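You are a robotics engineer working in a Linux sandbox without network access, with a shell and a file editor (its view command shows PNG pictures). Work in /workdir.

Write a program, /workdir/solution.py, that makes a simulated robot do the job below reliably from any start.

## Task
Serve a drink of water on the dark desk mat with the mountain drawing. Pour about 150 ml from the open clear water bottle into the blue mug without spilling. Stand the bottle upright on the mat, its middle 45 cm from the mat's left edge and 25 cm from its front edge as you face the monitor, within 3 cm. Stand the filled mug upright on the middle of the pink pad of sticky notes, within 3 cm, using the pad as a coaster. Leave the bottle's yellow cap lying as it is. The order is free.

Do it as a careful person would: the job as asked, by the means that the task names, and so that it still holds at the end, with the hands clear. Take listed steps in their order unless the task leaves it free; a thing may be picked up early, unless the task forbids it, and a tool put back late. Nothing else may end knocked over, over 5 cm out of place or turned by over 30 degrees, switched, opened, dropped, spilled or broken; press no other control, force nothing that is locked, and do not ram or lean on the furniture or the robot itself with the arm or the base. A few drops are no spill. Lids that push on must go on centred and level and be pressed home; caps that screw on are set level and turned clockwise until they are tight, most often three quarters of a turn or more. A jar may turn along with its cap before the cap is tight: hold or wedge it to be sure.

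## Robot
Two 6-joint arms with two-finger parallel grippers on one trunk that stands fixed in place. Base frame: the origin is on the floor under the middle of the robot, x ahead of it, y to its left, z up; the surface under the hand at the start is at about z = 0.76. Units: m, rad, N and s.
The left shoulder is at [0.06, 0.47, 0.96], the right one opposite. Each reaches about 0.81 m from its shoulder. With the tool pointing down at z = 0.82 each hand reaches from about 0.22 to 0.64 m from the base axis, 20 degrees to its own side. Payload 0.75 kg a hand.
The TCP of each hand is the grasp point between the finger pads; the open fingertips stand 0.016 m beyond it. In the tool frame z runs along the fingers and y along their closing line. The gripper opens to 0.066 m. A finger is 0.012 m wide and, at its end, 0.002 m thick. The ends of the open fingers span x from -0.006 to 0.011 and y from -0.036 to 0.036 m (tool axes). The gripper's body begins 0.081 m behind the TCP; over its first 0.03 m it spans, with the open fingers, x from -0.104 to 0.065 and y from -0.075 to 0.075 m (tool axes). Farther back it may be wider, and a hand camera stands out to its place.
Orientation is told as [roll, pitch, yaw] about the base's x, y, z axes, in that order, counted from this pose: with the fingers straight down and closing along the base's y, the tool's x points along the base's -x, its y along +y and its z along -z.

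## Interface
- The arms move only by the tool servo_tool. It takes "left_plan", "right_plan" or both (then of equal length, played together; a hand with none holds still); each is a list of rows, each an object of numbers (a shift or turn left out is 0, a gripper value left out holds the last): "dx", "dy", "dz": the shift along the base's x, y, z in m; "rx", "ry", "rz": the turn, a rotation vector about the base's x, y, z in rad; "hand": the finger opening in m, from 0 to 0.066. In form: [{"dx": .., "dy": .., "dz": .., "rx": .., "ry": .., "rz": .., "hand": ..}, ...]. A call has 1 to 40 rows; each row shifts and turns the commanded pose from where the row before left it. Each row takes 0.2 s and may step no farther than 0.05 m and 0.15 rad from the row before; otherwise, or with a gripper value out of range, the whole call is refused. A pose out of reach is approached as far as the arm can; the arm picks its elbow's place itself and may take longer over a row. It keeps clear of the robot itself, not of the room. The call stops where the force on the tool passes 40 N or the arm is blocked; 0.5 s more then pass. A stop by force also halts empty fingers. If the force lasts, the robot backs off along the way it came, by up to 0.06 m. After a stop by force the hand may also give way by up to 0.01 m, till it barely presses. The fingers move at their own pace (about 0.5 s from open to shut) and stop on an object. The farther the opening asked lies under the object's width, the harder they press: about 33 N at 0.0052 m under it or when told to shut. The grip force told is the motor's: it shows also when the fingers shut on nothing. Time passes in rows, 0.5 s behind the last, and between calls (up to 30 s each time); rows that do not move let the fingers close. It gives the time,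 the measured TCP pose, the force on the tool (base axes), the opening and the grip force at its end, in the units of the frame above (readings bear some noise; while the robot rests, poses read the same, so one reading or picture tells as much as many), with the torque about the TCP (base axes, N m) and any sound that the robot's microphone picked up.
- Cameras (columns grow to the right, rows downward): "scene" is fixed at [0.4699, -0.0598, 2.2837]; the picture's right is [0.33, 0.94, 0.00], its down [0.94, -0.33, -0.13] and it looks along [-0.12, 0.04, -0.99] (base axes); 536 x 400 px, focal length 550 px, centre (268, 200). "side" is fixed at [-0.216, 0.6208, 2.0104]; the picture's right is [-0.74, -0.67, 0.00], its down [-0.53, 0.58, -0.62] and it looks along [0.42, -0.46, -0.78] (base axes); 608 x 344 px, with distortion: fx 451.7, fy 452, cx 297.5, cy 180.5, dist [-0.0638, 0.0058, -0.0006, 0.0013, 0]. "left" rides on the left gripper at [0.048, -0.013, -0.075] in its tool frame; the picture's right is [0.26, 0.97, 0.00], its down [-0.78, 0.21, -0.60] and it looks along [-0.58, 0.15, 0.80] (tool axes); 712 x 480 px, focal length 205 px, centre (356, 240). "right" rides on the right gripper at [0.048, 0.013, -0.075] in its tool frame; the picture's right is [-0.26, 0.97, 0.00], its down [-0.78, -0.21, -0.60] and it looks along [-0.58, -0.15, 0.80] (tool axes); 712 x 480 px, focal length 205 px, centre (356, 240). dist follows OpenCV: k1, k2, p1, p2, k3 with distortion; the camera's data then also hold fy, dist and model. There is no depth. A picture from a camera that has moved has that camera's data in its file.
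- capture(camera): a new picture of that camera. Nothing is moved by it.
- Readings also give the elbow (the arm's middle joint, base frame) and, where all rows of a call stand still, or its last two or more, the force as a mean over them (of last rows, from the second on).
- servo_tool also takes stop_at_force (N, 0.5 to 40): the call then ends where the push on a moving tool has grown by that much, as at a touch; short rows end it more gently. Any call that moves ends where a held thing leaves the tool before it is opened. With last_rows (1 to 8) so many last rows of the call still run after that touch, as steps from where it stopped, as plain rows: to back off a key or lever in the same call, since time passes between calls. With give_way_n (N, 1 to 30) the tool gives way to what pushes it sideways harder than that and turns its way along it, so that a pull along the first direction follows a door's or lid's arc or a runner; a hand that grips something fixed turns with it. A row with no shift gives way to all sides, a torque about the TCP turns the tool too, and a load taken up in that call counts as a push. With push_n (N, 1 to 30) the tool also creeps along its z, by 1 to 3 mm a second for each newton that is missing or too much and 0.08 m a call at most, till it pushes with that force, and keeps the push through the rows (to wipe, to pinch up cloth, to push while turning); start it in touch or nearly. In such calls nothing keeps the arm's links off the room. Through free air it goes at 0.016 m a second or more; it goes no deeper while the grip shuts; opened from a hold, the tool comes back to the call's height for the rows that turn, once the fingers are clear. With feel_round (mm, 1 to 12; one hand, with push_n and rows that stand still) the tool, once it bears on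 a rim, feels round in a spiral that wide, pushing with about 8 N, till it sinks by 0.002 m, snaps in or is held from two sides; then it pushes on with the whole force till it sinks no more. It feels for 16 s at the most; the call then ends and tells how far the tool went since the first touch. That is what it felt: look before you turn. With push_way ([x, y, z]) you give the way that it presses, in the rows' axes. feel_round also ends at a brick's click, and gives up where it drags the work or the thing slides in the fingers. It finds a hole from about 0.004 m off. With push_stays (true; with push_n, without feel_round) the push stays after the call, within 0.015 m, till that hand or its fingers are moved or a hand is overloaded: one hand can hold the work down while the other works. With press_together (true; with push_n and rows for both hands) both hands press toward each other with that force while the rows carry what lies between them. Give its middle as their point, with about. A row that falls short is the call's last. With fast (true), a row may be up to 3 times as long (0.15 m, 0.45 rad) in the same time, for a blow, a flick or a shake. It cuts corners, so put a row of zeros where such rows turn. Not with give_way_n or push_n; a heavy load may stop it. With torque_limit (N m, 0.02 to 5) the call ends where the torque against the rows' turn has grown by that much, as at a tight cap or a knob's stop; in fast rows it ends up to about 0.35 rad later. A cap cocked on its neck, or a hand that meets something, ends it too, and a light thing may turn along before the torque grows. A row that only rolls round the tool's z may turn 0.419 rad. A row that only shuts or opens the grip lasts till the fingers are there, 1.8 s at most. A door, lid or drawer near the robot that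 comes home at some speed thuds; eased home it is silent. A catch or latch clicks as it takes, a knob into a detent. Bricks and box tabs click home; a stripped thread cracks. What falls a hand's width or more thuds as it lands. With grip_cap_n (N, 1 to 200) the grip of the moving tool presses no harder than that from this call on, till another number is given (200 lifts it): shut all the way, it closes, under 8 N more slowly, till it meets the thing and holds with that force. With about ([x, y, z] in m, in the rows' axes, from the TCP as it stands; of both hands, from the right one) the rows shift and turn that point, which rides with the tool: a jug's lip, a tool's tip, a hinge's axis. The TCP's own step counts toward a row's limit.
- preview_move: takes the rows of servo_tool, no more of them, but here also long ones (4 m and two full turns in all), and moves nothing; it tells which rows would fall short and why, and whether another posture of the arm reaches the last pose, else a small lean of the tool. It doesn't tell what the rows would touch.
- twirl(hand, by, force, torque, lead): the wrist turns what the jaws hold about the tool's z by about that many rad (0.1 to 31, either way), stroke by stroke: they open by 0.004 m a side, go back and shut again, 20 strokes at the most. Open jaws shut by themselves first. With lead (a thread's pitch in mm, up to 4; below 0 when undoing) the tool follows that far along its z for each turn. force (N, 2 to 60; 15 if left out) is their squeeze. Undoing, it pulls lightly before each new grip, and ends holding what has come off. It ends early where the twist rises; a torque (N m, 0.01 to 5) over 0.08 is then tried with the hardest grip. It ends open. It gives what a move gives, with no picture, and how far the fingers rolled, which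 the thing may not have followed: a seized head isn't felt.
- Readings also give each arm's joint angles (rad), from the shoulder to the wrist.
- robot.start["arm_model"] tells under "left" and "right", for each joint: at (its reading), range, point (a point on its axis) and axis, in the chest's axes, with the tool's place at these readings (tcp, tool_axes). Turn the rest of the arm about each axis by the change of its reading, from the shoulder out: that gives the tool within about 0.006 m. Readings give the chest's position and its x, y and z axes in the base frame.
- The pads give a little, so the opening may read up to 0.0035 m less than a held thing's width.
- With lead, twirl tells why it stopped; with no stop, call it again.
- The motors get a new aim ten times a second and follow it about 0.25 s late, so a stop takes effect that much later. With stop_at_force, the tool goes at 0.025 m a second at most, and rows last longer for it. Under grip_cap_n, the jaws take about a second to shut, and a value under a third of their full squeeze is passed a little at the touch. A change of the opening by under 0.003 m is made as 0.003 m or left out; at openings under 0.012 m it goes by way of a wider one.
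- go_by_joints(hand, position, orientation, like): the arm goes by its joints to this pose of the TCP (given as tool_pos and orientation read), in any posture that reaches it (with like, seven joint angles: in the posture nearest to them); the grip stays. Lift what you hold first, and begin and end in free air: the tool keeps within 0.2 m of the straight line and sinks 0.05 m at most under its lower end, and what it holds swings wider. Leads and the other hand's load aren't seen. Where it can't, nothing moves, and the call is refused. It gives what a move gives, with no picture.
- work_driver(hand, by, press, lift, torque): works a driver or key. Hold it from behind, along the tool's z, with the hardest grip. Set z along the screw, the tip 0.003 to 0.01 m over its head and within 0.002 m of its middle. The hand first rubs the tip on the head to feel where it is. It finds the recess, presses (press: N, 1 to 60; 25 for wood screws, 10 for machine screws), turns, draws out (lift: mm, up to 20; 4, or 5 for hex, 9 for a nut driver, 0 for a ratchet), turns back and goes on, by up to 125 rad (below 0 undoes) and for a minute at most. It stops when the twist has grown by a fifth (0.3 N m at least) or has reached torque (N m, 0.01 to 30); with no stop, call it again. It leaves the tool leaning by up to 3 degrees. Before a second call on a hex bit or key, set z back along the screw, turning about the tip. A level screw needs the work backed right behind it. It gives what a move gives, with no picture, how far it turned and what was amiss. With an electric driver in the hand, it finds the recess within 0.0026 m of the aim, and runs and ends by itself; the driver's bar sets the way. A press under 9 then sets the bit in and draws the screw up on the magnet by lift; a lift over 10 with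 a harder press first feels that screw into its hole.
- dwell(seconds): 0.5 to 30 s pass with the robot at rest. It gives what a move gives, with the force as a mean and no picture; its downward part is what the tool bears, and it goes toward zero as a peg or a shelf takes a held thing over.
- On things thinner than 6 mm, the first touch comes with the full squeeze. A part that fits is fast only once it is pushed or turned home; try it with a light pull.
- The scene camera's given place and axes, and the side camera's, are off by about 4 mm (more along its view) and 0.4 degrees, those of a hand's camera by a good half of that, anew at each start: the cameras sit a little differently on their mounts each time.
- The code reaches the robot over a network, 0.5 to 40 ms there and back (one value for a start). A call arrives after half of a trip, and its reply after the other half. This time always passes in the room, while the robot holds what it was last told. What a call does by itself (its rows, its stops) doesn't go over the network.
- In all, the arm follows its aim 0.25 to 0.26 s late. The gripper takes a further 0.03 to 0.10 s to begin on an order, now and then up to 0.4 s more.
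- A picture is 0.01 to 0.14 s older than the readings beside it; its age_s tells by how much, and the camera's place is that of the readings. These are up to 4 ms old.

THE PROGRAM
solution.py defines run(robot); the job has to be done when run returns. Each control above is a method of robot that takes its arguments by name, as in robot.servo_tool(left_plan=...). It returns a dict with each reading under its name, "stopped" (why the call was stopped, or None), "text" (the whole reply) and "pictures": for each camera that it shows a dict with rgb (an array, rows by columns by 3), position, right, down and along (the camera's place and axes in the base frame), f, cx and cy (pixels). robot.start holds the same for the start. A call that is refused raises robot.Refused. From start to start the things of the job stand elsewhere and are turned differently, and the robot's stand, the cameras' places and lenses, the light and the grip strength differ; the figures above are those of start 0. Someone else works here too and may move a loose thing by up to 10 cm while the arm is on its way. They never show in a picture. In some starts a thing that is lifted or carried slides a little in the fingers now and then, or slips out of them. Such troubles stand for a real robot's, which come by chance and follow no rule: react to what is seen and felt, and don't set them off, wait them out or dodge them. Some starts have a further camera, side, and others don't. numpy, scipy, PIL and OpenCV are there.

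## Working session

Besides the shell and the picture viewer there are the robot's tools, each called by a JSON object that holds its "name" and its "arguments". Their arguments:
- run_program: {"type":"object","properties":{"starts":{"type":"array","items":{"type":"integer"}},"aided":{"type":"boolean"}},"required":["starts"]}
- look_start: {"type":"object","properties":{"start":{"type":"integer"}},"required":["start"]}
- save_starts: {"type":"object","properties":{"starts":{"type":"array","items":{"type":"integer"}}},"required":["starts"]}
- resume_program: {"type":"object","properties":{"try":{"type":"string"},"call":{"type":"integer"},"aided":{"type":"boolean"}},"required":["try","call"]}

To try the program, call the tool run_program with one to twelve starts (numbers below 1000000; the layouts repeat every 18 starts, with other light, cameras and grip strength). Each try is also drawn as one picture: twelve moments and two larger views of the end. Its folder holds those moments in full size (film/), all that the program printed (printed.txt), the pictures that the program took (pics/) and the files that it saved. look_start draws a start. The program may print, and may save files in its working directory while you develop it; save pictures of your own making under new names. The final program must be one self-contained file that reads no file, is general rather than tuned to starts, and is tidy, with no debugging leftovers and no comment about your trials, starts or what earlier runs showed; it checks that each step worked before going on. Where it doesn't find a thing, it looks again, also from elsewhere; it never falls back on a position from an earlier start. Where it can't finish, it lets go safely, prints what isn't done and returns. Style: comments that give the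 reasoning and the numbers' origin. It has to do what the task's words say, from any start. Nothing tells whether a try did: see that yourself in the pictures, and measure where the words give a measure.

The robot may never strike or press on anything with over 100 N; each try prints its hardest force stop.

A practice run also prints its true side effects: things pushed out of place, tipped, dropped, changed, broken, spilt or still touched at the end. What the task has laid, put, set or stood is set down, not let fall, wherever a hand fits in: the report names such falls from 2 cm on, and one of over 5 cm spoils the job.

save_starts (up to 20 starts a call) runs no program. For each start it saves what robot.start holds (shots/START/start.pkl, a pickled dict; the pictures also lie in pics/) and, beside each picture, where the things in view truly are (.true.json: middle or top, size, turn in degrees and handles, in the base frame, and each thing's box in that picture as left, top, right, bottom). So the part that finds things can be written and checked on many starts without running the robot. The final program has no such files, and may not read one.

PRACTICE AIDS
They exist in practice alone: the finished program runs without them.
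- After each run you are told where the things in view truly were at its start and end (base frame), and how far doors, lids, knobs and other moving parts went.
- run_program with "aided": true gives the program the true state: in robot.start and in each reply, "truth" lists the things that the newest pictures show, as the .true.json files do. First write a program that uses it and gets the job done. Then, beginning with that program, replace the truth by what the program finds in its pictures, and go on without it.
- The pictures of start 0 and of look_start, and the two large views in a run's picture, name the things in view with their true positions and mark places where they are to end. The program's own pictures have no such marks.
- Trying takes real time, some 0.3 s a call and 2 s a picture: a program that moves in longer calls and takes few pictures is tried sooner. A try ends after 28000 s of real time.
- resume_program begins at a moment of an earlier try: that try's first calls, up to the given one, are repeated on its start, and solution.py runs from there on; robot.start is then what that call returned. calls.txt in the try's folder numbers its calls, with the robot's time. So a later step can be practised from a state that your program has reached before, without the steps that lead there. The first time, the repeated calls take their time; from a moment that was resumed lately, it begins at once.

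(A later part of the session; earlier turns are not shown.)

```bash
cd /workdir; sed -n 400,760p src/p3_job.py
```

```text
            mug, quality = max((fit_mug(view, (foot - slid * axis, axis), 0.004)
                                for slid in (0.0, 0.013, 0.028)), key=itemgetter(1))
            seen = Grip.seen("mug", mug, arm.pose)
        arm.grip = seen if quality > HELD_SEEN[seen.name] else replace(arm.grip, doubtful=True)

    # Getting about ---------------------------------------------------------------------------
    def route(self, arm, goal):
        """A way round the things and the other arm. A load stays level, at its height."""
        other = self.left if arm is self.right else self.right
        others = arm_balls(other.hand, other.joints + other.offsets, other.width)
        ends = np.array([arm.stance, goal])
        straight = bearing(ends[:, :3] - SHOULDER[arm.hand])
        ends[:, 3] = straight + wrap(ends[:, 3] - straight)
        spread = (0.05, 0.05, 0, 0.2, 0, 0) if arm.grip else (0.04, 0.04, 0.05, 0.15, 0.1, 0)

        def room_at(stances):
            return self.desk.room(arm.hand, arm.wrist, stances, arm.width, arm.grip, others=others)

        return plan_route(room_at, ends[0], ends[1], spread)

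    def way_to(self, arm, goal):
        way = self.route(arm, goal)
        if way is None:
            raise Setback(f"there is no way for the {arm.hand} hand")
        return way

    def travel(self, arm, goal):
        """Bring the empty hand there. A long way has a halt 15 cm before its end, to look at
        what lies ahead."""
        way = self.way_to(arm, goal)
        to_go = np.linalg.norm(way[:, :3] - goal[:3], axis=1)
        if to_go[0] > 0.22:
            arm.move(way[1:np.argmax(to_go < 0.15)], BRISK)
            self.keep_track()
            if arm.wrist == BENT_DOWN:
                arm.look(self.mat)
            way = self.way_to(arm, goal)
        arm.move(way[1:], BRISK)

    def carry(self, arm, foot, azimuth, even_loose=False):
        """Bring the load over this foot, with halts to look at it and at what lies ahead."""
        for _ in range(25):
            if arm.grip.loose and not even_loose:
                raise Setback(f"the {arm.grip.name} has slid in the fingers")
            here = np.r_[arm.load[0][:2], foot[2] + CARRY_HEIGHT]
            if abs(arm.load[0][2] - here[2]) > 0.008:  # it may even touch the mat
                arm.move(arm.grip.stance(here, arm.stance[3]), GENTLE)
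            way = self.way_to(arm, arm.grip.stance(foot + CARRY_HEIGHT * UP, azimuth))
            length = np.linalg.norm(np.diff(way[:, :3], axis=0), axis=1).sum()
            legs = 1 + int(length / LEG[arm.grip.name])
            arm.move(way[1:1 + len(way) // legs], STEADY)
            self.keep_track()
            self.check_load(arm)
            if legs == 1:
                return
        raise Setback(f"the {arm.hand} hand does not get to the end of its way")

    def withdraw(self, arm):
        """Take the empty fingers off what they were at. They leave the bottle upward, where it
        narrows: a finger that is drawn back along its side rolls it out of place."""
        stance = arm.stance
        if arm.wrist == BENT_UP and level_distance(stance[:3], self.desk.bottle) < 0.06:
            arm.set_opening(WIDE_OPEN)
            above = np.r_[stance[:2], max(stance[2], MAT_Z + GRIP_HEIGHT + OFF_BOTTLE), stance[3:]]
            arm.move(above, GENTLE)
            arm.move(shifted(above, -OFF_BOTTLE * heading(stance[3])), STEADY)
        elif arm.wrist == BENT_DOWN and stance[2] < MAT_Z + 0.15:
            arm.set_opening(max(arm.width, MUG_OPENING))
            arm.move(np.r_[stance[:2], MAT_Z + 0.17, stance[3:]], STEADY)

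    def park(self, arm):
        if not arm.resting:
            self.withdraw(arm)
            rest = REST[arm.hand, arm.wrist]
            way = self.route(arm, rest)
            if way is None:  # straight up first; at the resting height nothing stands in the way
                arm.move(np.r_[arm.stance[:2], rest[2], arm.stance[3:]], GENTLE)
            arm.move(rest if way is None else way[1:], BRISK)

    def take_posture(self, arm, wrist):
        if arm.wrist != wrist:
            self.park(arm)
            arm.change_posture(wrist)

    def clear_hands(self):
        """Stand a load on the nearest free place, and bring both hands to rest."""
        if not (self.left.resting and self.right.resting):
            self.keep_track()
        for arm in (self.right, self.left):
            if arm.grip is not None:
                self.put_aside(arm)
            self.park(arm)

    # Picking up and setting down -------------------------------------------------------------
    def lift(self, arm):
        arm.move(shifted(arm.stance, CARRY_HEIGHT * UP), GENTLE)
        self.check_load(arm)

    def set_down(self, arm, foot, azimuth):
        """Stand the load on this foot, from just above it, and take the hand off it."""
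        with suppress(Blocked):  # a load that has slid since the last look stands already
            arm.settle(arm.grip.stance(foot + 0.009 * UP, azimuth), GENTLE)
        setattr(self.desk, arm.grip.name, foot)
        arm.lower_and_release(foot[2])
        self.withdraw(arm)

    def setting_azimuth(self, arm, foot):
        """An azimuth at which the load can be stood here and the hand taken off, or None."""
        if arm.grip.name == "bottle":
            return plan_bottle_azimuth(self.desk, foot, arm.grip)
        azimuths, _, room = mug_room(self.desk, arm.hand, arm.grip, foot)
        twist = wrap(azimuths - arm.stance[3])
        room = np.minimum(room, handle_room(self.desk, foot, self.desk.handle + twist))
        best = best_of(room, 0.004 * np.abs(twist))
        return best and azimuths[best[0]]

    def undo_swing(self, arm):
        """A load that has been dragged leans on the edge of its foot, and stands up again as
        the hand goes back over it. Going lower first keeps that edge from skidding. A wide swing
        is measured too small, so what is left of it has a second turn."""
        for lower in (0.008, 0.002):
            foot, axis = arm.load
            if axis[2] > np.cos(deg(8)) or foot[2] > MAT_Z + 0.025:
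                return
            lowered = shifted(arm.stance, -lower * UP)
            arm.move([lowered, shifted(lowered, -arm.grip.height * axis * [1, 1, 0])], GENTLE)
            self.check_load(arm)

    def put_aside(self, arm):
        self.check_load(arm)
        self.undo_swing(arm)
        spots = list(self.desk.free_spots(arm.grip.name, arm.load[0]))
        if arm.grip.name == "bottle" and not arm.grip.loose:
            spots.insert(0, self.desk.bottle_aim)
        for foot in spots:
            azimuth = self.setting_azimuth(arm, foot)
            if azimuth is None:
                continue
            if self.route(arm, arm.grip.stance(foot + CARRY_HEIGHT * UP, azimuth)) is not None:
                self.carry(arm, foot, azimuth, even_loose=True)
                return self.set_down(arm, foot, azimuth)
        self.set_down(arm, self.desk.footing(arm.load[0]), arm.stance[3])

    def carry_mug(self, plan):
        desk, arm = self.desk, self.arms[plan.hand]
        start, to_pad = desk.mug, stands_on(plan.target, desk.pad)
        over = lambda height: plan.grip.stance(desk.mug + height * UP, plan.taking)
        self.take_posture(arm, BENT_DOWN)
        arm.set_opening(MUG_OPENING)
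        self.travel(arm, over(0.09))
        for height in (0.035, 0.0):  # at 35 mm the fingertips are level with the rim
            self.confirm_mug(arm.look(self.mat), start)
            arm.settle(over(height), STEADY)
        arm.take("mug", (desk.mug, UP))
        self.lift(arm)

        self.keep_track()
        # On the pad it stands 5 mm to the side away from its handle, so as to centre the whole.
        foot = desk.mug_aim - 0.005 * heading(plan.handle) if to_pad else plan.target
        pad = desk.pad
        self.carry(arm, foot, plan.setting)
        desk.handle = plan.handle
        if to_pad and level_distance(pad, desk.pad) > MOVED:
            raise Setback("the pad is not where it was")
        self.set_down(arm, foot, plan.setting)
        self.mug_carried = True

    def take_bottle(self):
        desk, arm = self.desk, self.right
        start, azimuth = desk.bottle, plan_bottle_azimuth(desk, desk.bottle)
        if azimuth is None:
            raise Setback("there is no room to take the bottle")
        self.take_posture(arm, BENT_UP)
        arm.set_opening(WIDE_OPEN)
        self.travel(arm, bottle_approach(BOTTLE_GRIP, start, azimuth, 0.14))
        self.keep_track()
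        if level_distance(desk.bottle, start) > MOVED:
            raise Setback("the bottle has been moved")
        self.line_up_with_bottle(azimuth)
        arm.take("bottle", self.reach_round_bottle(azimuth))
        self.lift(arm)

    def line_up_with_bottle(self, azimuth):
        """Bring the fingertips to either side of the bottle, just short of touching it. From the
        side, the mat's waves are too easily mistaken for each other, so here it is the bottle
        that tells where the hand is, and how it leans."""
        arm, foot = self.right, self.desk.bottle
        for step, back in enumerate((0.075, 0.048, 0.035, 0.034, 0.033, 0.032, 0.031)):
            seen, axis = self.sight_bottle(0.012 + self.leeway["bottle"] if step == 0 else 0.004)
            (pos, axes), upright = arm.pose, turn(np.cross(axis, UP))
            arm.correct((foot + upright @ (pos - seen), upright @ axes), arm.joints)
            stance = bottle_approach(BOTTLE_GRIP, foot, azimuth, back)
            aside = (arm.pose[0] - stance[:3]) @ heading(azimuth + np.pi / 2)
            if step > 2 and abs(aside) < 0.001:  # what the jaws have to spare on each side
                return
            arm.move(stance, STEADY if step == 0 else GENTLE)

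    def reach_round_bottle(self, azimuth):
        """Slide the fingers in, and return the bottle's pose. A finger that brushes the bottle
        rolls it on or makes it lean; aiming at its foot follows it and lets it stand up."""
        desk, arm = self.desk, self.right
        for back in (0.021, 0.010, 0.0, 0.0, 0.0, 0.0):
            arm.move(bottle_approach(BOTTLE_GRIP, desk.bottle, azimuth, back), GENTLE)
            foot, axis = self.sight_bottle(0.004)
            upright = axis[2] > np.cos(deg(1.5))  # the tilt is measured to half a degree
            desk.bottle = foot + LABEL_Z * (axis - UP) if upright else foot
            to_go = (BOTTLE_GRIP.stance(desk.bottle, azimuth)[:3] - arm.pose[0]) @ heading(azimuth)
            if upright and to_go < 0.004:
                break
        return foot, axis

    def stand_bottle(self):
        self.keep_track()
        arm, foot = self.right, self.desk.bottle_aim
        azimuth = self.setting_azimuth(arm, foot)
        if azimuth is None:
            raise Setback("the bottle's place is not free")
        self.carry(arm, foot, azimuth)
        self.set_down(arm, foot, azimuth)

    # Pouring ---------------------------------------------------------------------------------
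    def watch(self):
        """Look into the mug with the left hand. Corrects where the bottle's mouth is, and returns
        the millilitres, or None while no water line shows."""
        view, (bottle, axis) = self.left.view(), self.right.load
        foot, quality = fit_rim(view, self.desk.mug)
        if quality < RIM_SEEN or level_distance(foot, self.desk.mug) > 0.004:
            raise Setback("the mug is not where it was")  # the resting hand sees it to 1 mm
        if axis[2] < np.cos(deg(50)):
            expected = bottle + self.mouth_error
            (seen, _), quality = fit_ring(view, (expected, axis), 0.006, 0.0)
            if quality < MOUTH_SEEN:
                raise Setback("the bottle's mouth is not over the mug")
            self.mouth_error += (seen - expected) / 2  # half each time averages the noise out
        return water_in_mug(view, foot)

    def tilt_to(self, tilt, azimuth, pace=STEADY):
        tilts = np.linspace(self.tilt, tilt, 2 + int(abs(tilt - self.tilt) / deg(4)))[1:]
        self.tilt, arm = tilt, self.right
        arm.move(pouring_way(self.desk, arm.grip, azimuth, tilts, self.mouth_error), pace)

    def meter_out(self, azimuth):
        """Tilt in small steps until the drink is in the mug. Each degree lets out up to 20 ml,
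        over several seconds, so the tilt is only raised while the flow is less than would bring
        the rest in 4 s."""
        levels = []
        while self.tilt < LAST_TILT:
            ml, now = self.watch(), self.right.reply["t"]
            if ml is not None:
                levels.append((now, ml))
                (then, before), self.poured = levels[-3:][0], ml
                rate = (ml - before) / (now - then) if now > then else 15.0
                # The next look is 0.8 s away; stop at the one that is nearer to the mark.
                if ml + 0.4 * max(rate, 0) >= DRINK_ML:
                    return
                step = deg(0.7) * (rate < np.clip((DRINK_ML - ml) / 4, 4, 15))
            elif levels:  # the line has been lost: wait for it, but never tilt on blindly
                step = 0.0
                if now > levels[-1][0] + 3:
                    return
            elif self.tilt < deg(92):
                step = deg(1.5) if self.tilt < deg(76) else deg(1)
            else:  # a level bottle has given all but 150 ml, seen or not
                raise Setback("no water shows in the mug")
            self.tilt_to(self.tilt + step, azimuth)

    def pour(self, azimuth):
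        """From upright to upright. On both ways the bottle has a look where it is still dry and
        clear of the mug, since it may slide as it turns."""
        self.tilt, self.mouth_error = 0.0, np.zeros(3)
        try:
            self.tilt_to(CLEAR_TILT, azimuth)
            self.check_load(self.right)
            if self.right.grip.loose:
                raise Setback("the bottle has slid in the fingers")
            self.tilt_to(FIRST_TILT, azimuth)
            self.watch()
            self.tilt_to(self.dry_tilt, azimuth)
            self.meter_out(azimuth)
            self.dry_tilt = max(self.tilt - deg(4), FIRST_TILT)
        finally:
            if self.right.grip is not None:
                if self.tilt > CLEAR_TILT:
                    self.tilt_to(self.tilt - deg(14), azimuth, BRISK)  # cuts the stream off
                    self.tilt_to(min(self.tilt, CLEAR_TILT), azimuth)
                    self.check_load(self.right)
                self.tilt_to(0.0, azimuth)
        self.check_load(self.right)

    def serve(self, azimuth, watching):
        desk, arm, start = self.desk, self.right, self.desk.mug
        self.left.set_opening(WIDE_OPEN)
        self.travel(self.left, watching)
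        self.confirm_mug(self.left.look(self.mat), start)
        self.take_bottle()
        self.keep_track()
        self.confirm_mug(self.left.look(self.mat), start)
        upright = pouring_stance(arm.grip, desk.mug, azimuth, np.zeros(()))
        beside, _ = arm.grip.thing(pose_of(upright))
        self.carry(arm, np.r_[beside[:2], desk.mug[2]], azimuth)
        self.confirm_mug(self.left.look(self.mat), start)
        for _ in range(3):
            self.pour(azimuth)
            self.poured = self.watch() or self.poured
            print(f"The mug holds {self.poured:.0f} ml.")
            if self.poured >= ENOUGH_ML:
                break
        self.stand_bottle()

    # The order of things ---------------------------------------------------------------------
    def undone(self):
        """What is left to do, by the last survey."""
        desk = self.desk
        done = {"pour the drink": self.poured >= ENOUGH_ML,
                "stand the bottle on its place": desk and stands_on(desk.bottle, desk.goal),
                "stand the mug on the pad": desk and stands_on(desk.mug, desk.pad)}
        return [what for what in done if not done[what]]

    def next_step(self):
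        desk = self.desk
        if self.poured < ENOUGH_ML:
            # Once the mug has been carried to a place for pouring, any fair plan there will do.
            pour = plan_pour(desk)
            carry = None if pour and self.mug_carried else plan_before_pour(desk)
            if pour and carry is None:
                return self.serve(*pour[:2])
        elif not stands_on(desk.bottle, desk.goal) and bottle_can_go(desk):
            self.take_bottle()
            return self.stand_bottle()
        else:
            carry = None if stands_on(desk.mug, desk.pad) else plan_mug_to_pad(desk)
        if carry is None:
            desk.squeeze += NEEDED / 3
            raise DeadEnd("there is no room for the next step")
        self.carry_mug(carry)

    def run(self):
        dead_ends = 0
        for rounds_left in reversed(range(ROUNDS)):
            try:
                if self.desk is None:
                    self.map_desk()
                self.clear_hands()
                self.survey()
                if not self.undone():
                    return print("Done: the drink is served.")
                if rounds_left > 1:  # the last rounds only clear the hands
                    self.next_step()
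            except (Setback, self.robot.Refused) as setback:
                print(f"Setback: {setback}.")
                dead_ends += isinstance(setback, DeadEnd)
                if dead_ends == 3:
                    break
        print("Not done:", "; ".join(self.undone()) or "the final check")


def run(robot):
    Job(robot).run()
```

```bash
cd /workdir; cat dev/trace.py; cat dev/common.py; cat dev/w14.py; cat dev/w15.py; cat dev/w16.py; ls runs | tail -40
```

```text
# ======== development wrapper (not part of the final file) ========
import time as _time, pickle as _pickle, traceback as _tb, builtins as _b
np.set_printoptions(precision=1, suppress=True, linewidth=220)
_OUT = None; _LOG = []; _S = dict(t=0.0, n=0, cpu=0.0)
def _w(*a):
    _OUT.write(f"[{_S['n']:3d} {_S['t']:6.1f}] " + ' '.join(str(x) for x in a) + '\n'); _OUT.flush()
def print(*a):
    _b.print(f"[{_S['n']}]", *a); _w('PRINT', *a)
def _mm(v): return np.round(np.asarray(v, float) * 1000, 1)
def _dg(v): return np.round(np.degrees(v), 1)
class _Robot:
    def __init__(s, r): s.r = r; s.start = r.start; s.Refused = r.Refused; s.truth = None
    def __getattr__(s, name):
        def call(**kw):
            t0 = _time.time(); r = getattr(s.r, name)(**kw); _S['n'] += 1
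            _S['wall_' + name] = _S.get('wall_' + name, 0) + _time.time() - t0
            if 't' in r: _S['t'] = r['t']
            if r.get('truth'): s.truth = r['truth']
            if name == 'capture':
                _S['pic'] = (_S['n'], kw['camera'], r['pictures'][kw['camera']])
                tr = {t['name']: (_mm(t['centre']).tolist(), t.get('tilt')) for t in r.get('truth') or [] if t['name'] in ('mug', 'water bottle', 'sticky notes') and 'centre' in t}
                if tr: _w('  truth', tr)
            else:
                extra = [l for l in r['text'].split('\n') if not l.startswith(('left', 'right', 'chest', 't:', 'stops so'))]
                if extra or r['stopped']: _w('  TEXT', extra, r['stopped'])
                _LOG.append(dict(kind=name, n=_S['n'], kw=kw, r={k: v for k, v in r.items() if k not in ('pictures', 'truth', 'text')}))
            return r
        return call
def _wrap(owner, name, show, before=False):
    f = owner[name] if isinstance(owner, dict) else getattr(owner, name)
    def g(*a, **k):
        if before: _w(name, show(a, None))
        t0 = _time.process_time(); r = f(*a, **k); dt = _time.process_time() - t0
        if not before:
            try: _w(' ', name, show(a, r), f'({dt:.1f}s)' if dt > 0.25 else '')
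            except Exception as e: _w(' ', name, 'show failed', repr(e))
        return r
    if isinstance(owner, dict): owner[name] = g
    else: setattr(owner, name, g)
def _keep(kind, view, **kw):
    _LOG.append(dict(kind=kind, n=_S['pic'][0], cam=_S['pic'][1], pos=view.pos, axes=view.axes, **kw)); return ''
def _err(a, r):
    arm = a[0]; pos, axes = pose_of(np.atleast_2d(a[1])[-1]); p, R = arm.pose
    return f"{arm.hand} to {_mm(pos)} err(tool) {_mm(axes.T @ (p - pos))} rot {_dg(axes.T @ turn_between(axes, R))} w {arm.width:.4f} F {arm.reply[arm.hand + '_contact_force']} sl {_mm(arm.slack).round()}"
_G = globals()
_wrap(Arm, 'move', _err)
_wrap(Arm, 'correct', lambda a, r: f"{a[0].hand} offs {_dg(a[0].offsets)} q {_dg(a[0].joints)}")
_wrap(Arm, 'find_camera', lambda a, r: f"{a[0].hand} {_mm(a[0].camera.pos)}")
_wrap(Arm, 'take', lambda a, r: f"{a[0].hand} width {a[0].width} foot(tool) {_mm(a[0].grip.foot)}")
_wrap(Arm, 'set_opening', lambda a, r: f"{a[0].hand} width {a[0].width} at {_mm(a[0].pose[0])}")
_wrap(Arm, 'follow', lambda a, r: _LOG.append(dict(kind='follow', n=_S['n'], hand=a[0].hand, want=joints_of(a[0].hand, a[0].wrist, a[1], a[2]) - a[0].offsets, got=a[0].joints, slack=a[0].slack.copy(), outcome=r)) or (f"load {_mm(a[0].load[0])} tilt {_dg(np.arccos(a[0].load[1][2]))}" if a[0].grip else ''))
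_wrap(MatMap, 'locate', lambda a, r: f"span {a[2]} " + ('FAILED' if r is None else f"{_mm(r.pos - a[1].pos)} {_dg(turn_between(a[1].axes, r.axes))}"))
_wrap(_G, 'find_mat', lambda a, r: r and f"{_mm(r[0])} {_dg(r[1])} {_mm(r[2])}")
for _n in ('find_pad', 'find_cap', 'find_bottle', 'find_mug'):
    _wrap(_G, _n, lambda a, r: f"{_mm(r[0])} q {r[1]:.2f}")
_wrap(_G, 'fit_rim', lambda a, r: f"{_mm(r[0])} q {r[1]:.2f}" + _keep('rim', a[0], start=a[1], fit=r))
_wrap(_G, 'find_handle', lambda a, r: _dg(r))
_fr0 = fit_ring
def fit_ring(*a):
    r = _fr0(*a); _S['qr'] = r[1]
    if a[2]: _w('  fit_ring', f"d {_mm(r[0][0] - a[1][0])} q {r[1]:.2f}", _keep('fit_ring', a[0], start=a[1], fit=r))
    return r
for _n in ('fit_bottle', 'fit_mug'):
    _wrap(_G, _n, lambda a, r, _n=_n: f"foot {_mm(r[0][0])} dlabel {_mm(r[0][0] - a[1][0] + .09 * (r[0][1] - a[1][1]))} lean {_dg(r[0][1][:2])} q {r[1]:.2f}" + _keep(_n, a[0], start=a[1], fit=r[0], q=r[1]))
_wrap(_G, 'fit_held_bottle', lambda a, r: f"q {r[1]:.2f} foot {_mm(r[0][0])} axis {_dg(r[0][1])}")
_wrap(_G, 'white_balance', lambda a, r: (100 * r).round())
FINDERS = {k: (_G[f.__name__], l) for k, (f, l) in FINDERS.items()}
_wrap(Job, 'check_load', lambda a, r: f"{a[1].grip.name} height {_mm(-a[1].grip.foot @ a[1].grip.axis)} axis(tool) {_dg(a[1].grip.axis)} loose {a[1].grip.loose} foot {_mm(a[1].load[0])} tilt {_dg(np.arccos(a[1].load[1][2]))}")
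_wrap(_G, 'pouring_way', lambda a, r: f"tilt {_dg(a[3][-1])} err {_mm(a[4])} raise {_mm((r - pouring_stance(a[1], a[0].mug - a[4] * np.minimum(a[3] / FIRST_TILT, 1)[:, None], a[2], a[3]))[:, 2].max())}")
_wrap(_G, 'water_in_mug', lambda a, r: f"{r}" + _keep('water', a[0], start=a[1], fit=r))
_wrap(_G, 'plan_route', lambda a, r: 'NONE' if r is None else f"room {_mm(a[0](r)[[0, -1]])} min {_mm(a[0](r).min())} len {_mm(np.linalg.norm(np.diff(r[:, :3], axis=0), axis=1).sum())}")
_wrap(Job, 'carry_mug', lambda a, r: f"{a[1].hand} pitch {_dg(a[1].grip.stance(np.zeros(3), 0.)[4])} side {np.sign(a[1].grip.foot[1])} az {_dg(a[1].taking)}->{_dg(a[1].setting)} to {_mm(a[1].target)} merit {_mm(a[1].merit)}", True)
_wrap(Job, 'serve', lambda a, r: f"az {_dg(a[1])} watch {_mm(a[2][:3])} {_dg(a[2][3:])}", True)
for _n in ('survey', 'take_bottle', 'stand_bottle', 'pour', 'put_aside', 'undo_swing', 'lift', 'set_down', 'park', 'keep_track', 'travel', 'carry'):
    _wrap(Job, _n, lambda a, r: '-----', True)
def run(robot):
    global _OUT
    _OUT = open('out.txt', 'w'); t0 = _time.time(); r = _Robot(robot); job = None
    try:
        job = Job(r); job.run()
        d = job.desk; _b.print('bottle-goal', _mm(d.bottle - d.goal), 'mug-pad', _mm(d.mug - d.pad))
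    except Exception:
        _w(_tb.format_exc()); raise
    finally:
        _w('wall', _time.time() - t0, 'cpu', _time.process_time(), {k: round(v) for k, v in _S.items() if k.startswith('wall')})
        _pickle.dump(_LOG, open('log.pkl', 'wb'))
import pickle, json, glob, numpy as np, cv2
from scipy.spatial.transform import Rotation as Rot
def load(st): return pickle.load(open(f'/workdir/shots/{st}/start.pkl','rb'))
def truth(st):
    T={}
    for f in glob.glob(f'/workdir/shots/{st}/pics/*.true.json'):
        for t in json.load(open(f))['things']:
            if 'centre' in t: T[t['name']]=t
    return T
def pic(path):
    p=json.load(open(path.replace('.png','.json'))); p={k:(np.array(v) if isinstance(v,list) else v) for k,v in p.items()}
    p['rgb']=np.ascontiguousarray(cv2.imread(path)[:,:,::-1]); return p
def sheet(ims,cols,out,rgb=True):
    ims=list(ims)
    while len(ims)%cols: ims.append(np.zeros_like(ims[0]))
    im=np.vstack([np.hstack(ims[i:i+cols]) for i in range(0,len(ims),cols)])
    cv2.imwrite(out,im[:,:,::-1] if rgb and im.ndim==3 else im)
def runlog(run):
    """log entries, and pictures by call number"""
    d=sorted(glob.glob(f'/workdir/runs/{run}*' if not run.endswith('/') else f'/workdir/runs/{run[:-1]}'))[0]; L=pickle.load(open(d+'/log.pkl','rb'))
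    ns=[int(l.split()[0]) for l in open(d+'/calls.txt') if 'capture' in l]
    fs=sorted(f for f in glob.glob(d+'/pics/*.png') if not f.split('/')[-1].startswith('000'))
    assert len(ns)==len(fs),(len(ns),len(fs))
    return d,L,dict(zip(ns,fs))
"""test set: held-bottle pictures with the hand's pose, and the truth"""
from held import *
import time
def build():
    out=[]
    for e in held_set('020')+held_set('021')+held_set('022'):
        d='/workdir/runs/'+e['run']; n=e['n']
        if e['truth'] is None: continue
        key=e['run']
        if key not in C: C[key]=(pickle.load(open(d+'/log.pkl','rb')),open(d+'/out.txt').read())
        Lg,txt=C[key]
        q=[x for x in Lg if x['kind'] in('servo_tool','go_by_joints') and x['n']<=n][-1]['r']
        ax=Rot.from_euler('xyz',q['right_orientation']).as_matrix()@TOOL_DOWN
        j=joints_of('right',-1,np.array(q['right_tool_pos']),ax)
        off=[nums(m[2]) for m in re.finditer(r'\[ *(\d+) +[\d.]+\] +correct right offs \[([^]]*)\]',txt) if int(m[1])<=n][-1]
        e['pose']=pose_from_joints('right',j+deg(off))
        prev=[m for m in re.finditer(r'\[ *(\d+) +[\d.]+\] +(fit_held_bottle q [\d.]+ foot \[([^]]*)\] axis \[([^]]*)\]|take right)',txt) if int(m[1])<n]
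        m=prev[-1]
        e['known']=(BOTTLE_GRIP.foot,BOTTLE_GRIP.axis) if m[3] is None else (nums(m[3])/1000,unit(deg(nums(m[4]))))
        out.append(e)
    return out
C={}
def judge(e,b):
    p,R=e['pose']; f,a=p+R@b[0],R@b[1]
    return np.degrees(np.arccos(a[2]))-e['truth'][1], (f+0.107*a)[2]*1000-e['truth'][0][2]
if __name__=='__main__':
    S=build(); pickle.dump(S,open('/tmp/held_set.pkl','wb')); print(len(S))
    hard=[e for e in S if 5<e['truth'][1]<38]; print(len(hard),[(e['run'][2:],e['n'],e['truth'][1]) for e in hard])
from w14 import *
import multiprocessing as mp, lib
cv2.setNumThreads(1)
def new_fit(view, bottle, WF=1.0, ZERO=True, steps=(0.001,0.003), N=80000):
    model = np.array([[0, 0, 0], [-1.0, 0, 0]])
    heights = np.array([0.054, 0.057, 0.060, 0.063, 0.0652, 0.109, 0.111, 0.113])[:, None]
    radii = RING_R + np.array([0, -0.005, 0.004])[:, None]
    marks = np.vstack([on_thing(view, model, np.linspace(-1, 1, 20), BOTTLE_R, heights),
                       on_thing(view, model, deg(np.arange(0, 360, 18)), radii, RING_Z)])
    cues = cv2.merge([view.green, view.red, view.yellow])
    if ZERO: cues[[0, -1]] = cues[:, [0, -1]] = 0
    up = np.tile(np.linspace(LABEL_LOW + 0.002, LABEL_TOP - 0.002, 10), 2)
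    way = np.repeat([-1, 1], 10)
    def frame(tries):
        height, swing, lean, depth, side = tries.T[:, :, None]
        axes = turn(lean * [0, 0, 1]) @ turn(swing * [0, -1, 0])
        return depth * [0, 0, 1] + side * [0, 1, 0] + height * axes[..., 0], axes
    def score(tries):
        foot, axes = frame(tries)
        _, y, z = np.einsum("ni,nij->jn", view.pos - foot, axes)[..., None]
        angle = np.arctan2(z, y) + way * np.arccos(np.minimum(BOTTLE_R / np.hypot(y, z), 0.9))
        flanks = [np.stack(np.broadcast_arrays(-up, r * np.cos(angle), r * np.sin(angle)), -1)
                  for r in BOTTLE_R + np.array([-steps[0], steps[0], -steps[1], steps[1]])]
        points = np.concatenate([np.broadcast_to(marks, (len(tries),) + marks.shape), *flanks], 1)
        lines = np.split(view.read(cues, foot[:, None] + points @ axes.transpose(0, 2, 1)), 15, 1)
        *under, low, wide, white, top, over, ring, inside, outside, i1, o1, i2, o2 = lines
        green = np.minimum(low, wide) - np.max(under, 0) + top - np.maximum(white, over)
        red, yellow = np.clip(white - top, 0, 0.7), 2 * ring - inside - outside
        edge = sum(np.maximum(i[..., 0], np.clip(i - o, 0, 1)[..., 1]*(o[...,1]>0)) - o[..., 0] for i, o in ((i1, o1), (i2, o2))) / 2
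        edge = sum(np.maximum((i - o)[..., 0], np.clip(i - o, 0, 1)[..., 1] - o[...,0])*(o[...,1]>0) for i, o in ((i1, o1), (i2, o2))) / 2
        off_pads = ((tries[:, 3] + 0.005) / 0.005) ** 2 + (tries[:, 4] / 0.0015) ** 2
        return (green[..., 0] + red[..., 1] + yellow[..., 2] + WF * edge).mean(1) - 0.01 * off_pads
    tries = np.random.default_rng(0).uniform((0.08, deg(-15), -0.15, -0.016, -0.002),
                                             (0.16, deg(55), 0.15, 0.002, 0.002), (N, 5))
    scores = np.concatenate([score(batch) for batch in np.split(tries, N//1000)])
    foot, axis = bottle
    height = -foot[0] / axis[0]
    _, side, depth = foot + height * axis
    known = height, np.arcsin(-axis[2]), np.arcsin(-axis[1]), depth, side
    best, quality = max((climb(score, start, (0.002, 0.04, 0.03, 0.002, 0.001), 16, 300)
                         for start in (known, *tries[np.argsort(-scores)[:12]])), key=itemgetter(1))
    foot, axes = frame(best[None])
    new_fit.best=best
    return (foot[0], -axes[0, :, 0]), quality
VAR=dict(old=lambda v,b:lib.fit_held_bottle(v,b), f1=new_fit, f2=lambda v,b:new_fit(v,b,2.0), f3=lambda v,b:new_fit(v,b,3.0), g3=lambda v,b:new_fit(v,b,3.0,True,(0.0007,0.002)), h3=lambda v,b:new_fit(v,b,3.0,True,(0.001,0.001)), n3=lambda v,b:new_fit(v,b,3.0,False), s3=lambda v,b:new_fit(v,b,3.0,True,(0.001,0.003),40000))
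def job(a):
    e,k=a; v,_=tool_view(e); t=time.process_time(); b,q=VAR[k](v,e['known']); return (*judge(e,b),q,time.process_time()-t,b)
def subset(S):
    seen=set(); out=[]
    for i,e in enumerate(S):
        key=(e['run'],e['truth'][1]//3 if 5<e['truth'][1]<38 else 'pour' if e['truth'][1]>=38 else 'up')
        if key not in seen or (e['run'][-4:] in('1059','1060','1062') and e['n']<100): out.append(e)
        seen.add(key)
    return out
if __name__=='__main__':
    S=subset(pickle.load(open('/tmp/held_set.pkl','rb'))); ks=sys.argv[1:]
    with mp.Pool(2) as P: R={k:P.map(job,[(e,k) for e in S]) for k in ks}
    for i,e in enumerate(S):
        if any(abs(R[k][i][0])>2.5 or abs(R[k][i][1])>5 for k in ks): print(e['run'][2],e['run'][-4:],e['n'],e['truth'][1],' | '.join('%5.1f %5.1f q%.2f'%R[k][i][:3] for k in ks))
    for k in ks: A=np.array([r[:4] for r in R[k]]); print(k,len(S),'rms',np.sqrt((A[:,:2]**2).mean(0)),'q %.2f..%.2f'%(A[:,2].min(),A[:,2].max()),'t',A[:,3].mean())
    pickle.dump((S,R),open('/tmp/held_res.pkl','wb'))
from w15 import *
if __name__=='__main__':
    S=pickle.load(open('/tmp/held_set.pkl','rb'))
    with mp.Pool(2) as P: R=P.map(job,[(e,'old') for e in S])
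    for e,r in zip(S,R):
        if abs(r[0])>2.5 or abs(r[1])>6: print(e['run'][2],e['run'][-4:],e['n'],e['truth'][1],'%5.1f %5.1f q%.2f'%r[:3])
    A=np.array([r[:4] for r in R]); print(len(S),'rms',np.sqrt((A[:,:2]**2).mean(0)),'q %.2f..%.2f'%(A[:,2].min(),A[:,2].max()),'t',A[:,3].mean())
012_start1033
012_start1037
013_start1028
013_start1031
013_start1033
013_start1035
013_start1037
014_start1044
014_start1045
014_start1046
014_start1047
014_start1048
014_start1049
014_start1050
014_start1051
020_start1031
020_start1033
020_start1047
020_start1052
020_start1053
020_start1054
020_start1055
020_start1056
020_start1057
021_start1052
021_start1055
021_start1058
021_start1059
021_start1060
021_start1061
021_start1062
021_start1063
022_start1058
022_start1059
022_start1060
022_start1064
022_start1065
022_start1066
022_start1067
022_start1068
```

```bash
cd /workdir; cat dev/mock.py; cat dev/ms.sh; cat dev/inject.py; cat dev/inject2.py; cat dev/ed.py; cat dev/show.sh
```

```text
"""Logic test: ideal arms, vision stubbed by the truth."""
from common import *
import lib as L, sys, time, io, contextlib
from lib import *
np.set_printoptions(precision=3,suppress=True,linewidth=200)
class FakeView:
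    def without_cap(s,c): return s
    def __init__(s,p,g=1): s.pos=np.array(p['position']); s.axes=np.eye(3)
    axes=np.eye(3)
    def placed(s,*a): return s
    def moved(s,*a): return s
class FakeMap:
    def __init__(s,*a): pass
    def locate(s,v,span): return None
class World:
    class Refused(Exception): pass
    def __init__(s,st,rng=None,move=None,slip=None,slide=0):
        s.slide=slide
        T=truth(st); T.setdefault('desk mat',dict(centre=[0.411,0.045,0])); f=lambda n:np.r_[T[n]['centre'][:2],MAT_Z]; mid=f('desk mat')
        s.d=Desk(mid,mid+[0.051,-0.001,0],f('sticky notes'),mid+[-0.061,-0.226,0],f('water bottle'),f('mug')-[0,0.018,0],np.pi/2)
        S=load(st); s.pose={h:[np.array(S[h+'_tool_pos']),Rot.from_euler('xyz',S[h+'_orientation']).as_matrix()@TOOL_DOWN] for h in SHOULDER}
        s.wrist={h:1 for h in SHOULDER}; s.w={h:.066 for h in SHOULDER}; s.held={h:None for h in SHOULDER}; s.t=0; s.ml=0; s.fill=rng.uniform(260,480) if rng else 355
        s.axis=dict(mug=UP,bottle=UP); s.calls=0; s.pics=0; s.min=(1,''); s.jm=1; s.move=move; s.rng=rng; s.slip=slip; s.steps=[]
        s.cmd=dict(s.pose); s.fr={h:SLACK*rng.uniform(.2,1.8,6) for h in SHOULDER}; s.start=s.reply(); s.start['pictures']={c:dict(position=[0,0,0]) for c in('left','right','scene')}
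    def reply(s):
        r=dict(stopped=None,t=s.t)
        for h in SHOULDER:
            p,R=s.pose[h]; r[h+'_tool_pos']=p.tolist(); r[h+'_orientation']=Rot.from_matrix(R@TOOL_DOWN.T).as_euler('xyz').tolist(); r[h+'_gripper_width']=s.w[h]; r[h+'_joint angles']=[0,0,0,0,0,s.wrist[h],0]
        return r
    def capture(s,camera): s.pics+=1; s.tick(.4); return dict(pictures={camera:dict(position=[0,0,0])})
    def go_by_joints(s,hand,position,orientation,like):
        s.pose[hand]=[np.array(position),Rot.from_euler('xyz',orientation).as_matrix()@TOOL_DOWN]; s.wrist[hand]=int(like[5]); s.cmd[hand]=s.pose[hand]; s.tick(3); return s.reply()
    def tick(s,dt):
        s.t+=dt; tilt=np.degrees(np.arccos(np.clip(s.axis['bottle'][2],-1,1)))
        keep=np.interp(tilt,[0,55,70,80,90,100],[600,520,450,355,150,10]); ex=s.fill-s.ml-keep
        if ex>0: s.ml+=min(ex,dt*0.06*ex**1.4)
    def nudge(s,name):
        for _ in range(200):
            a=s.rng.uniform(0,7); new=getattr(s.d,name)+heading(a)*s.rng.uniform(.04,.1); new[2]=MAT_Z
            r=dict(mug=.04,bottle=.033,pad=.05)[name]; b=[np.r_[new+UP*z,r] for z in ((0.01,) if name=='pad' else (0.01,.05,.09) if name=='mug' else (.01,.1,.18))]
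            if name=='mug': b.append(np.r_[s.d.handle_post(new+.05*UP,s.d.handle),.02])
            b=np.array(b); arms=np.vstack([arm_balls(h,joints_of(h,s.wrist[h],*s.pose[h]),.066) for h in SHOULDER])
            if s.d.gap(b,(name,'mat')+(('handle',) if name=='mug' else ()))>0.015 and np.all(np.abs(new-s.d.middle)[:2]<MAT_HALF-r) and gap_between(b,arms)>.02:
                setattr(s.d,name,new); print(f'   ## moved {name} to {new[:2]} at {s.t:.0f}'); return
    def servo_tool(s,**kw):
        (k,rows),=kw.items(); h=k[:-5]; s.calls+=1; assert 1<=len(rows)<=40
        for r in rows:
            d=np.array([r.get(k,0) for k in('dx','dy','dz')]); w=np.array([r.get(k,0) for k in('rx','ry','rz')]); assert np.linalg.norm(d)<=.05 and np.linalg.norm(w)<=.15
            s.cmd[h]=[s.cmd[h][0]+d,turn(w)@s.cmd[h][1]]; qc=joints_of(h,s.wrist[h],*s.cmd[h]); q=joints_of(h,s.wrist[h],*s.pose[h]); s.pose[h]=list(pose_from_joints(h,qc+np.clip(wrap(q-qc),-s.fr[h],s.fr[h]))); p,R=s.pose[h]
            if s.held[h]:
                g,hd=s.held[h]; f,a=g.thing((p,R)); fl=s.d.footing(f)[2] if g.name=='mug' else MAT_Z
                if f[2]<fl: s.pose[h][0]=p+(fl-f[2])*UP; f[2]=fl
                setattr(s.d,g.name,f); s.axis[g.name]=a
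                if g.name=='mug': s.d.handle=bearing(R@hd)
                if s.slide and f[2]>fl+.01 and a[2]>.8 and s.rng.random()<s.slide:
                    d=min(f[2]-fl,s.rng.uniform(.005,.035)); Rr=turn([0,-5*d*(g.name=='bottle'),0]); print(f'   ## slid {g.name} {d*1000:.0f}'); s.held[h]=(Grip.seen(g.name,(Rr@(g.foot-d*g.axis),Rr@g.axis),(np.zeros(3),np.eye(3))),hd)
                if s.slip and s.slip[0]==g.name and f[2]>fl+.01 and a[2]>.99:
                    s.slip[1]-=1
                    if s.slip[1]<0: s.slip=None; s.held[h]=None; s.w[h]=0.; f[2]=fl; s.axis[g.name]=UP; print(f'   ## slipped {g.name}'); r=s.reply(); r['stopped']='left the tool'; return r
            if 'hand' in r:
                s.w[h]=r['hand']
                if r['hand']==0:
                    for n,wd,ok in(('mug',.004,abs(level_distance(p,s.d.mug)-.037)<.012),('bottle',.056,level_distance(p,s.d.bottle)<.01)):
                        if ok: s.held[h]=(Grip.seen(n,(getattr(s.d,n),UP),(p,R)),R.T@heading(s.d.handle)); s.w[h]=wd; s.steps.append(h[0]+n[0])
                else: s.held[h]=None; s.axis=dict(mug=UP,bottle=UP)
            q=joints_of(h,s.wrist[h],*s.pose[h]); s.jm=min(s.jm,joint_margin(q)) if s.t>12 else s.jm
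            near=[n for n,rr in(('mug',.09),('bottle',.075)) if level_distance(p,getattr(s.d,n))<rr or (s.held[h] and s.held[h][0].name==n)]
            if s.axis['bottle'][2]<.99: near+=['bottle']; s.bend=min(getattr(s,'bend',9),q[2])
            o='left' if h=='right' else 'right'; b=arm_balls(h,q,s.w[h]); gap=min(s.d.gap(b,tuple(near)+(('handle',) if 'mug' in near else ())),gap_between(b,arm_balls(o,joints_of(o,s.wrist[o],*s.pose[o]),s.w[o])))
            if s.held[h]: gap=min(gap,s.d.gap(placed_balls(s.held[h][0].balls,p,R),('mat','pad',s.held[h][0].name,'handle' if s.held[h][0].name=='mug' else '')))
            if s.t>12: s.min=min(s.min,(round(float(gap),3),f'{h}@{s.t:.0f}'))
            s.tick(.2)
            if s.move and not any(x and x[0].name==s.move[0] for x in s.held.values()) and level_distance(p,getattr(s.d,s.move[0]))<s.move[1] and s.t>12 and not (s.move[0]=='pad' and level_distance(s.d.mug,s.d.pad)<.06): s.nudge(s.move[0]); s.move=None
        s.tick(.5); return s.reply()
def install(w):
    L.View=FakeView; L.MatMap=FakeMap; L.find_mat=lambda v:(w.d.middle,0.,0.); L.mount_error=lambda v:np.zeros(3)
    def finder(n):
        def f(v,c,half,base=0):
            p=getattr(w.d,n)
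            if n=='pad' and level_distance(w.d.mug,p)<.03: return c,0.
            return (np.r_[p[:2],MAT_Z+base],.9) if np.all(np.abs(p-c)[:2]<=half) else (c,0.)
        return f
    L.find_pad,L.find_cap,L.find_bottle,L.find_mug=map(finder,('pad','cap','bottle','mug'))
    L.fit_rim=lambda v,f,*a:(np.r_[w.d.mug[:2],f[2]],.8) if level_distance(f,w.d.mug)<.01 else (f,0.)
    L.find_handle=lambda v,f:w.d.handle
    L.fit_label=lambda v,b,*a:((w.d.bottle,w.axis['bottle']),.6) if np.linalg.norm(b[0]-w.d.bottle)<.02 else (b,0.)
    L.fit_ring=L.fit_label; L.fit_mug=lambda v,m,s:((w.d.mug,w.axis['mug']),.9); L.fit_bottle=lambda v,b,s:((w.d.bottle,w.axis['bottle']),1.4) if np.linalg.norm(b[0]-w.d.bottle)<.02 else (b,0.)
    for k in L.FINDERS: L.FINDERS[k]=(getattr(L,'find_'+k),L.FINDERS[k][1])
    L.white_balance=lambda v,m:1.
    L.fit_held_bottle=lambda v,b:((w.held['right'][0].foot,w.held['right'][0].axis),.5 if w.slide and w.rng.random()<.05 else 2.6)
    L.water_in_mug=lambda v,f:w.ml if w.ml>30 else None
def one(st,quiet=False,**kw):
    w=World(st,**kw); install(w); t=time.time(); out=io.StringIO()
    with contextlib.redirect_stdout(out): L.run(w)
    ok='Done' in out.getvalue()
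    if not quiet or not ok or w.min[0]<.005: print('    '+out.getvalue().replace('\n',' | ')[:400])
    print(st,'OK ' if ok else 'BAD',' '.join(w.steps),f'ml {w.ml:.0f} fill {w.fill:.0f} t {w.t:.0f} calls {w.calls} pics {w.pics} gap {w.min} jm {w.jm:.2f} off {level_distance(w.d.bottle,w.d.goal)*1000:.0f}/{level_distance(w.d.mug,w.d.pad)*1000:.0f}/{level_distance(w.d.mug+.018*heading(w.d.handle),w.d.pad)*1000:.0f} bend {getattr(w,"bend",0):.2f} cpu {time.time()-t:.0f}',flush=True)
    return ok
if __name__=='__main__':
    mode=sys.argv[1]; seed=int(sys.argv[2]); sts=list(map(int,sys.argv[3:])) or range(18)
    for st in sts:
        rng=np.random.default_rng(st+100*seed)
        if mode=='plain': one(st,True,rng=rng)
        elif mode=='slide': one(st,False,rng=rng,slide=.012)
        elif mode=='slip': one(st,True,rng=rng,slip=[['mug','bottle'][rng.integers(2)],rng.integers(0,25)])
        else: one(st,True,rng=rng,move=(mode,rng.uniform(.12,.35)))
#!/bin/sh
cat "$@" | grep -E '^[0-9]' | sort -n -s -k1,1 | awk '{printf "%s %s ", $1,$2; for(i=3;$i!="ml"&&i<=NF;i++) printf "%s,",$i; for(i=1;i<=NF;i++) if($i=="off") printf " %s", $(i+1); printf " | "}'; echo; grep -h -B1 -E "BAD|Trace|Error" "$@" | cut -c1-400


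# ======== test hook: weaken the grip for a moment before a leg with the bottle ========
_SPARE = [0.3837, 0.6026, -0.1355]
_glide0, _carry0, _run0 = Arm.glide, Job.carry, run
def _carry(self, arm, *a, **k):
    _S['carrying'] = arm.grip.name == 'bottle'; _S['poured'] = self.poured > 0
    try: return _carry0(self, arm, *a, **k)
    finally: _S['carrying'] = False
def _glide(self, stances, pace):
    if _S.get('carrying') and pace == STEADY and self.grip is not None and _S['plan']:
        key = 'after' if _S['poured'] else 'before'
        if key in _S['plan']:
            _S['plan'][key] -= 1
            if _S['plan'][key] < 0:
                del _S['plan'][key]; _w('INJECT', key)
                self.robot.servo_tool(right_plan=[{'hand': 0.0}, {}, {}], grip_cap_n=1)
                self.note(self.robot.servo_tool(right_plan=[{'hand': 0.0}], grip_cap_n=200))
    return _glide0(self, stances, pace)
Arm.glide, Job.carry = _glide, _carry
def run(robot):
    x = robot.start['pictures']['scene']['position'][0]
    rng = np.random.default_rng(int(abs(x) * 1e5))
    _S['plan'] = {} if min(abs(x - s) for s in _SPARE) < 1e-4 else dict(before=rng.integers(0, 2), after=rng.integers(0, 2))
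    _run0(robot)


# ======== test hook: spoil the right hand's first fix ========
_map0 = Job.map_desk
def _map(self):
    _map0(self)
    x = self.robot.start['pictures']['scene']['position'][0]
    rng = np.random.default_rng(int(abs(x) * 1e5))
    if min(abs(x - s) for s in _SPARE2) > 1e-4:
        self.right.offsets = self.right.offsets + deg([rng.choice([-4.5, 4.5]), 0, 0, 0, 0, 0]); _w('SPOILT', _dg(self.right.offsets))
Job.map_desk = _map
def sub(path, old, new):
    path='/workdir/'+path; s=open(path).read(); assert s.count(old)==1,(path,old[:60],s.count(old)); open(path,'w').write(s.replace(old,new))
J='src/p3_job.py'; P='src/p2_plan.py'; V='src/p1_vision.py'; T='dev/trace.py'
#!/bin/sh
# show.sh run from to : condensed log
grep -v -E "\]   follow +$|find_cap|-----$|set_opening" $1/out.txt | awk -v a=$2 -v b=$3 '{n=substr($0,2,3)+0; if(n>=a&&n<=b)print}' | sed -E "s/'water bottle'/B/; s/'mug'/M/; s/, 'sticky notes'.*//; s/ F \[[^]]*\]//; s/\.0([],])/\1/g; s/ +/ /g" | cut -c1-170
```

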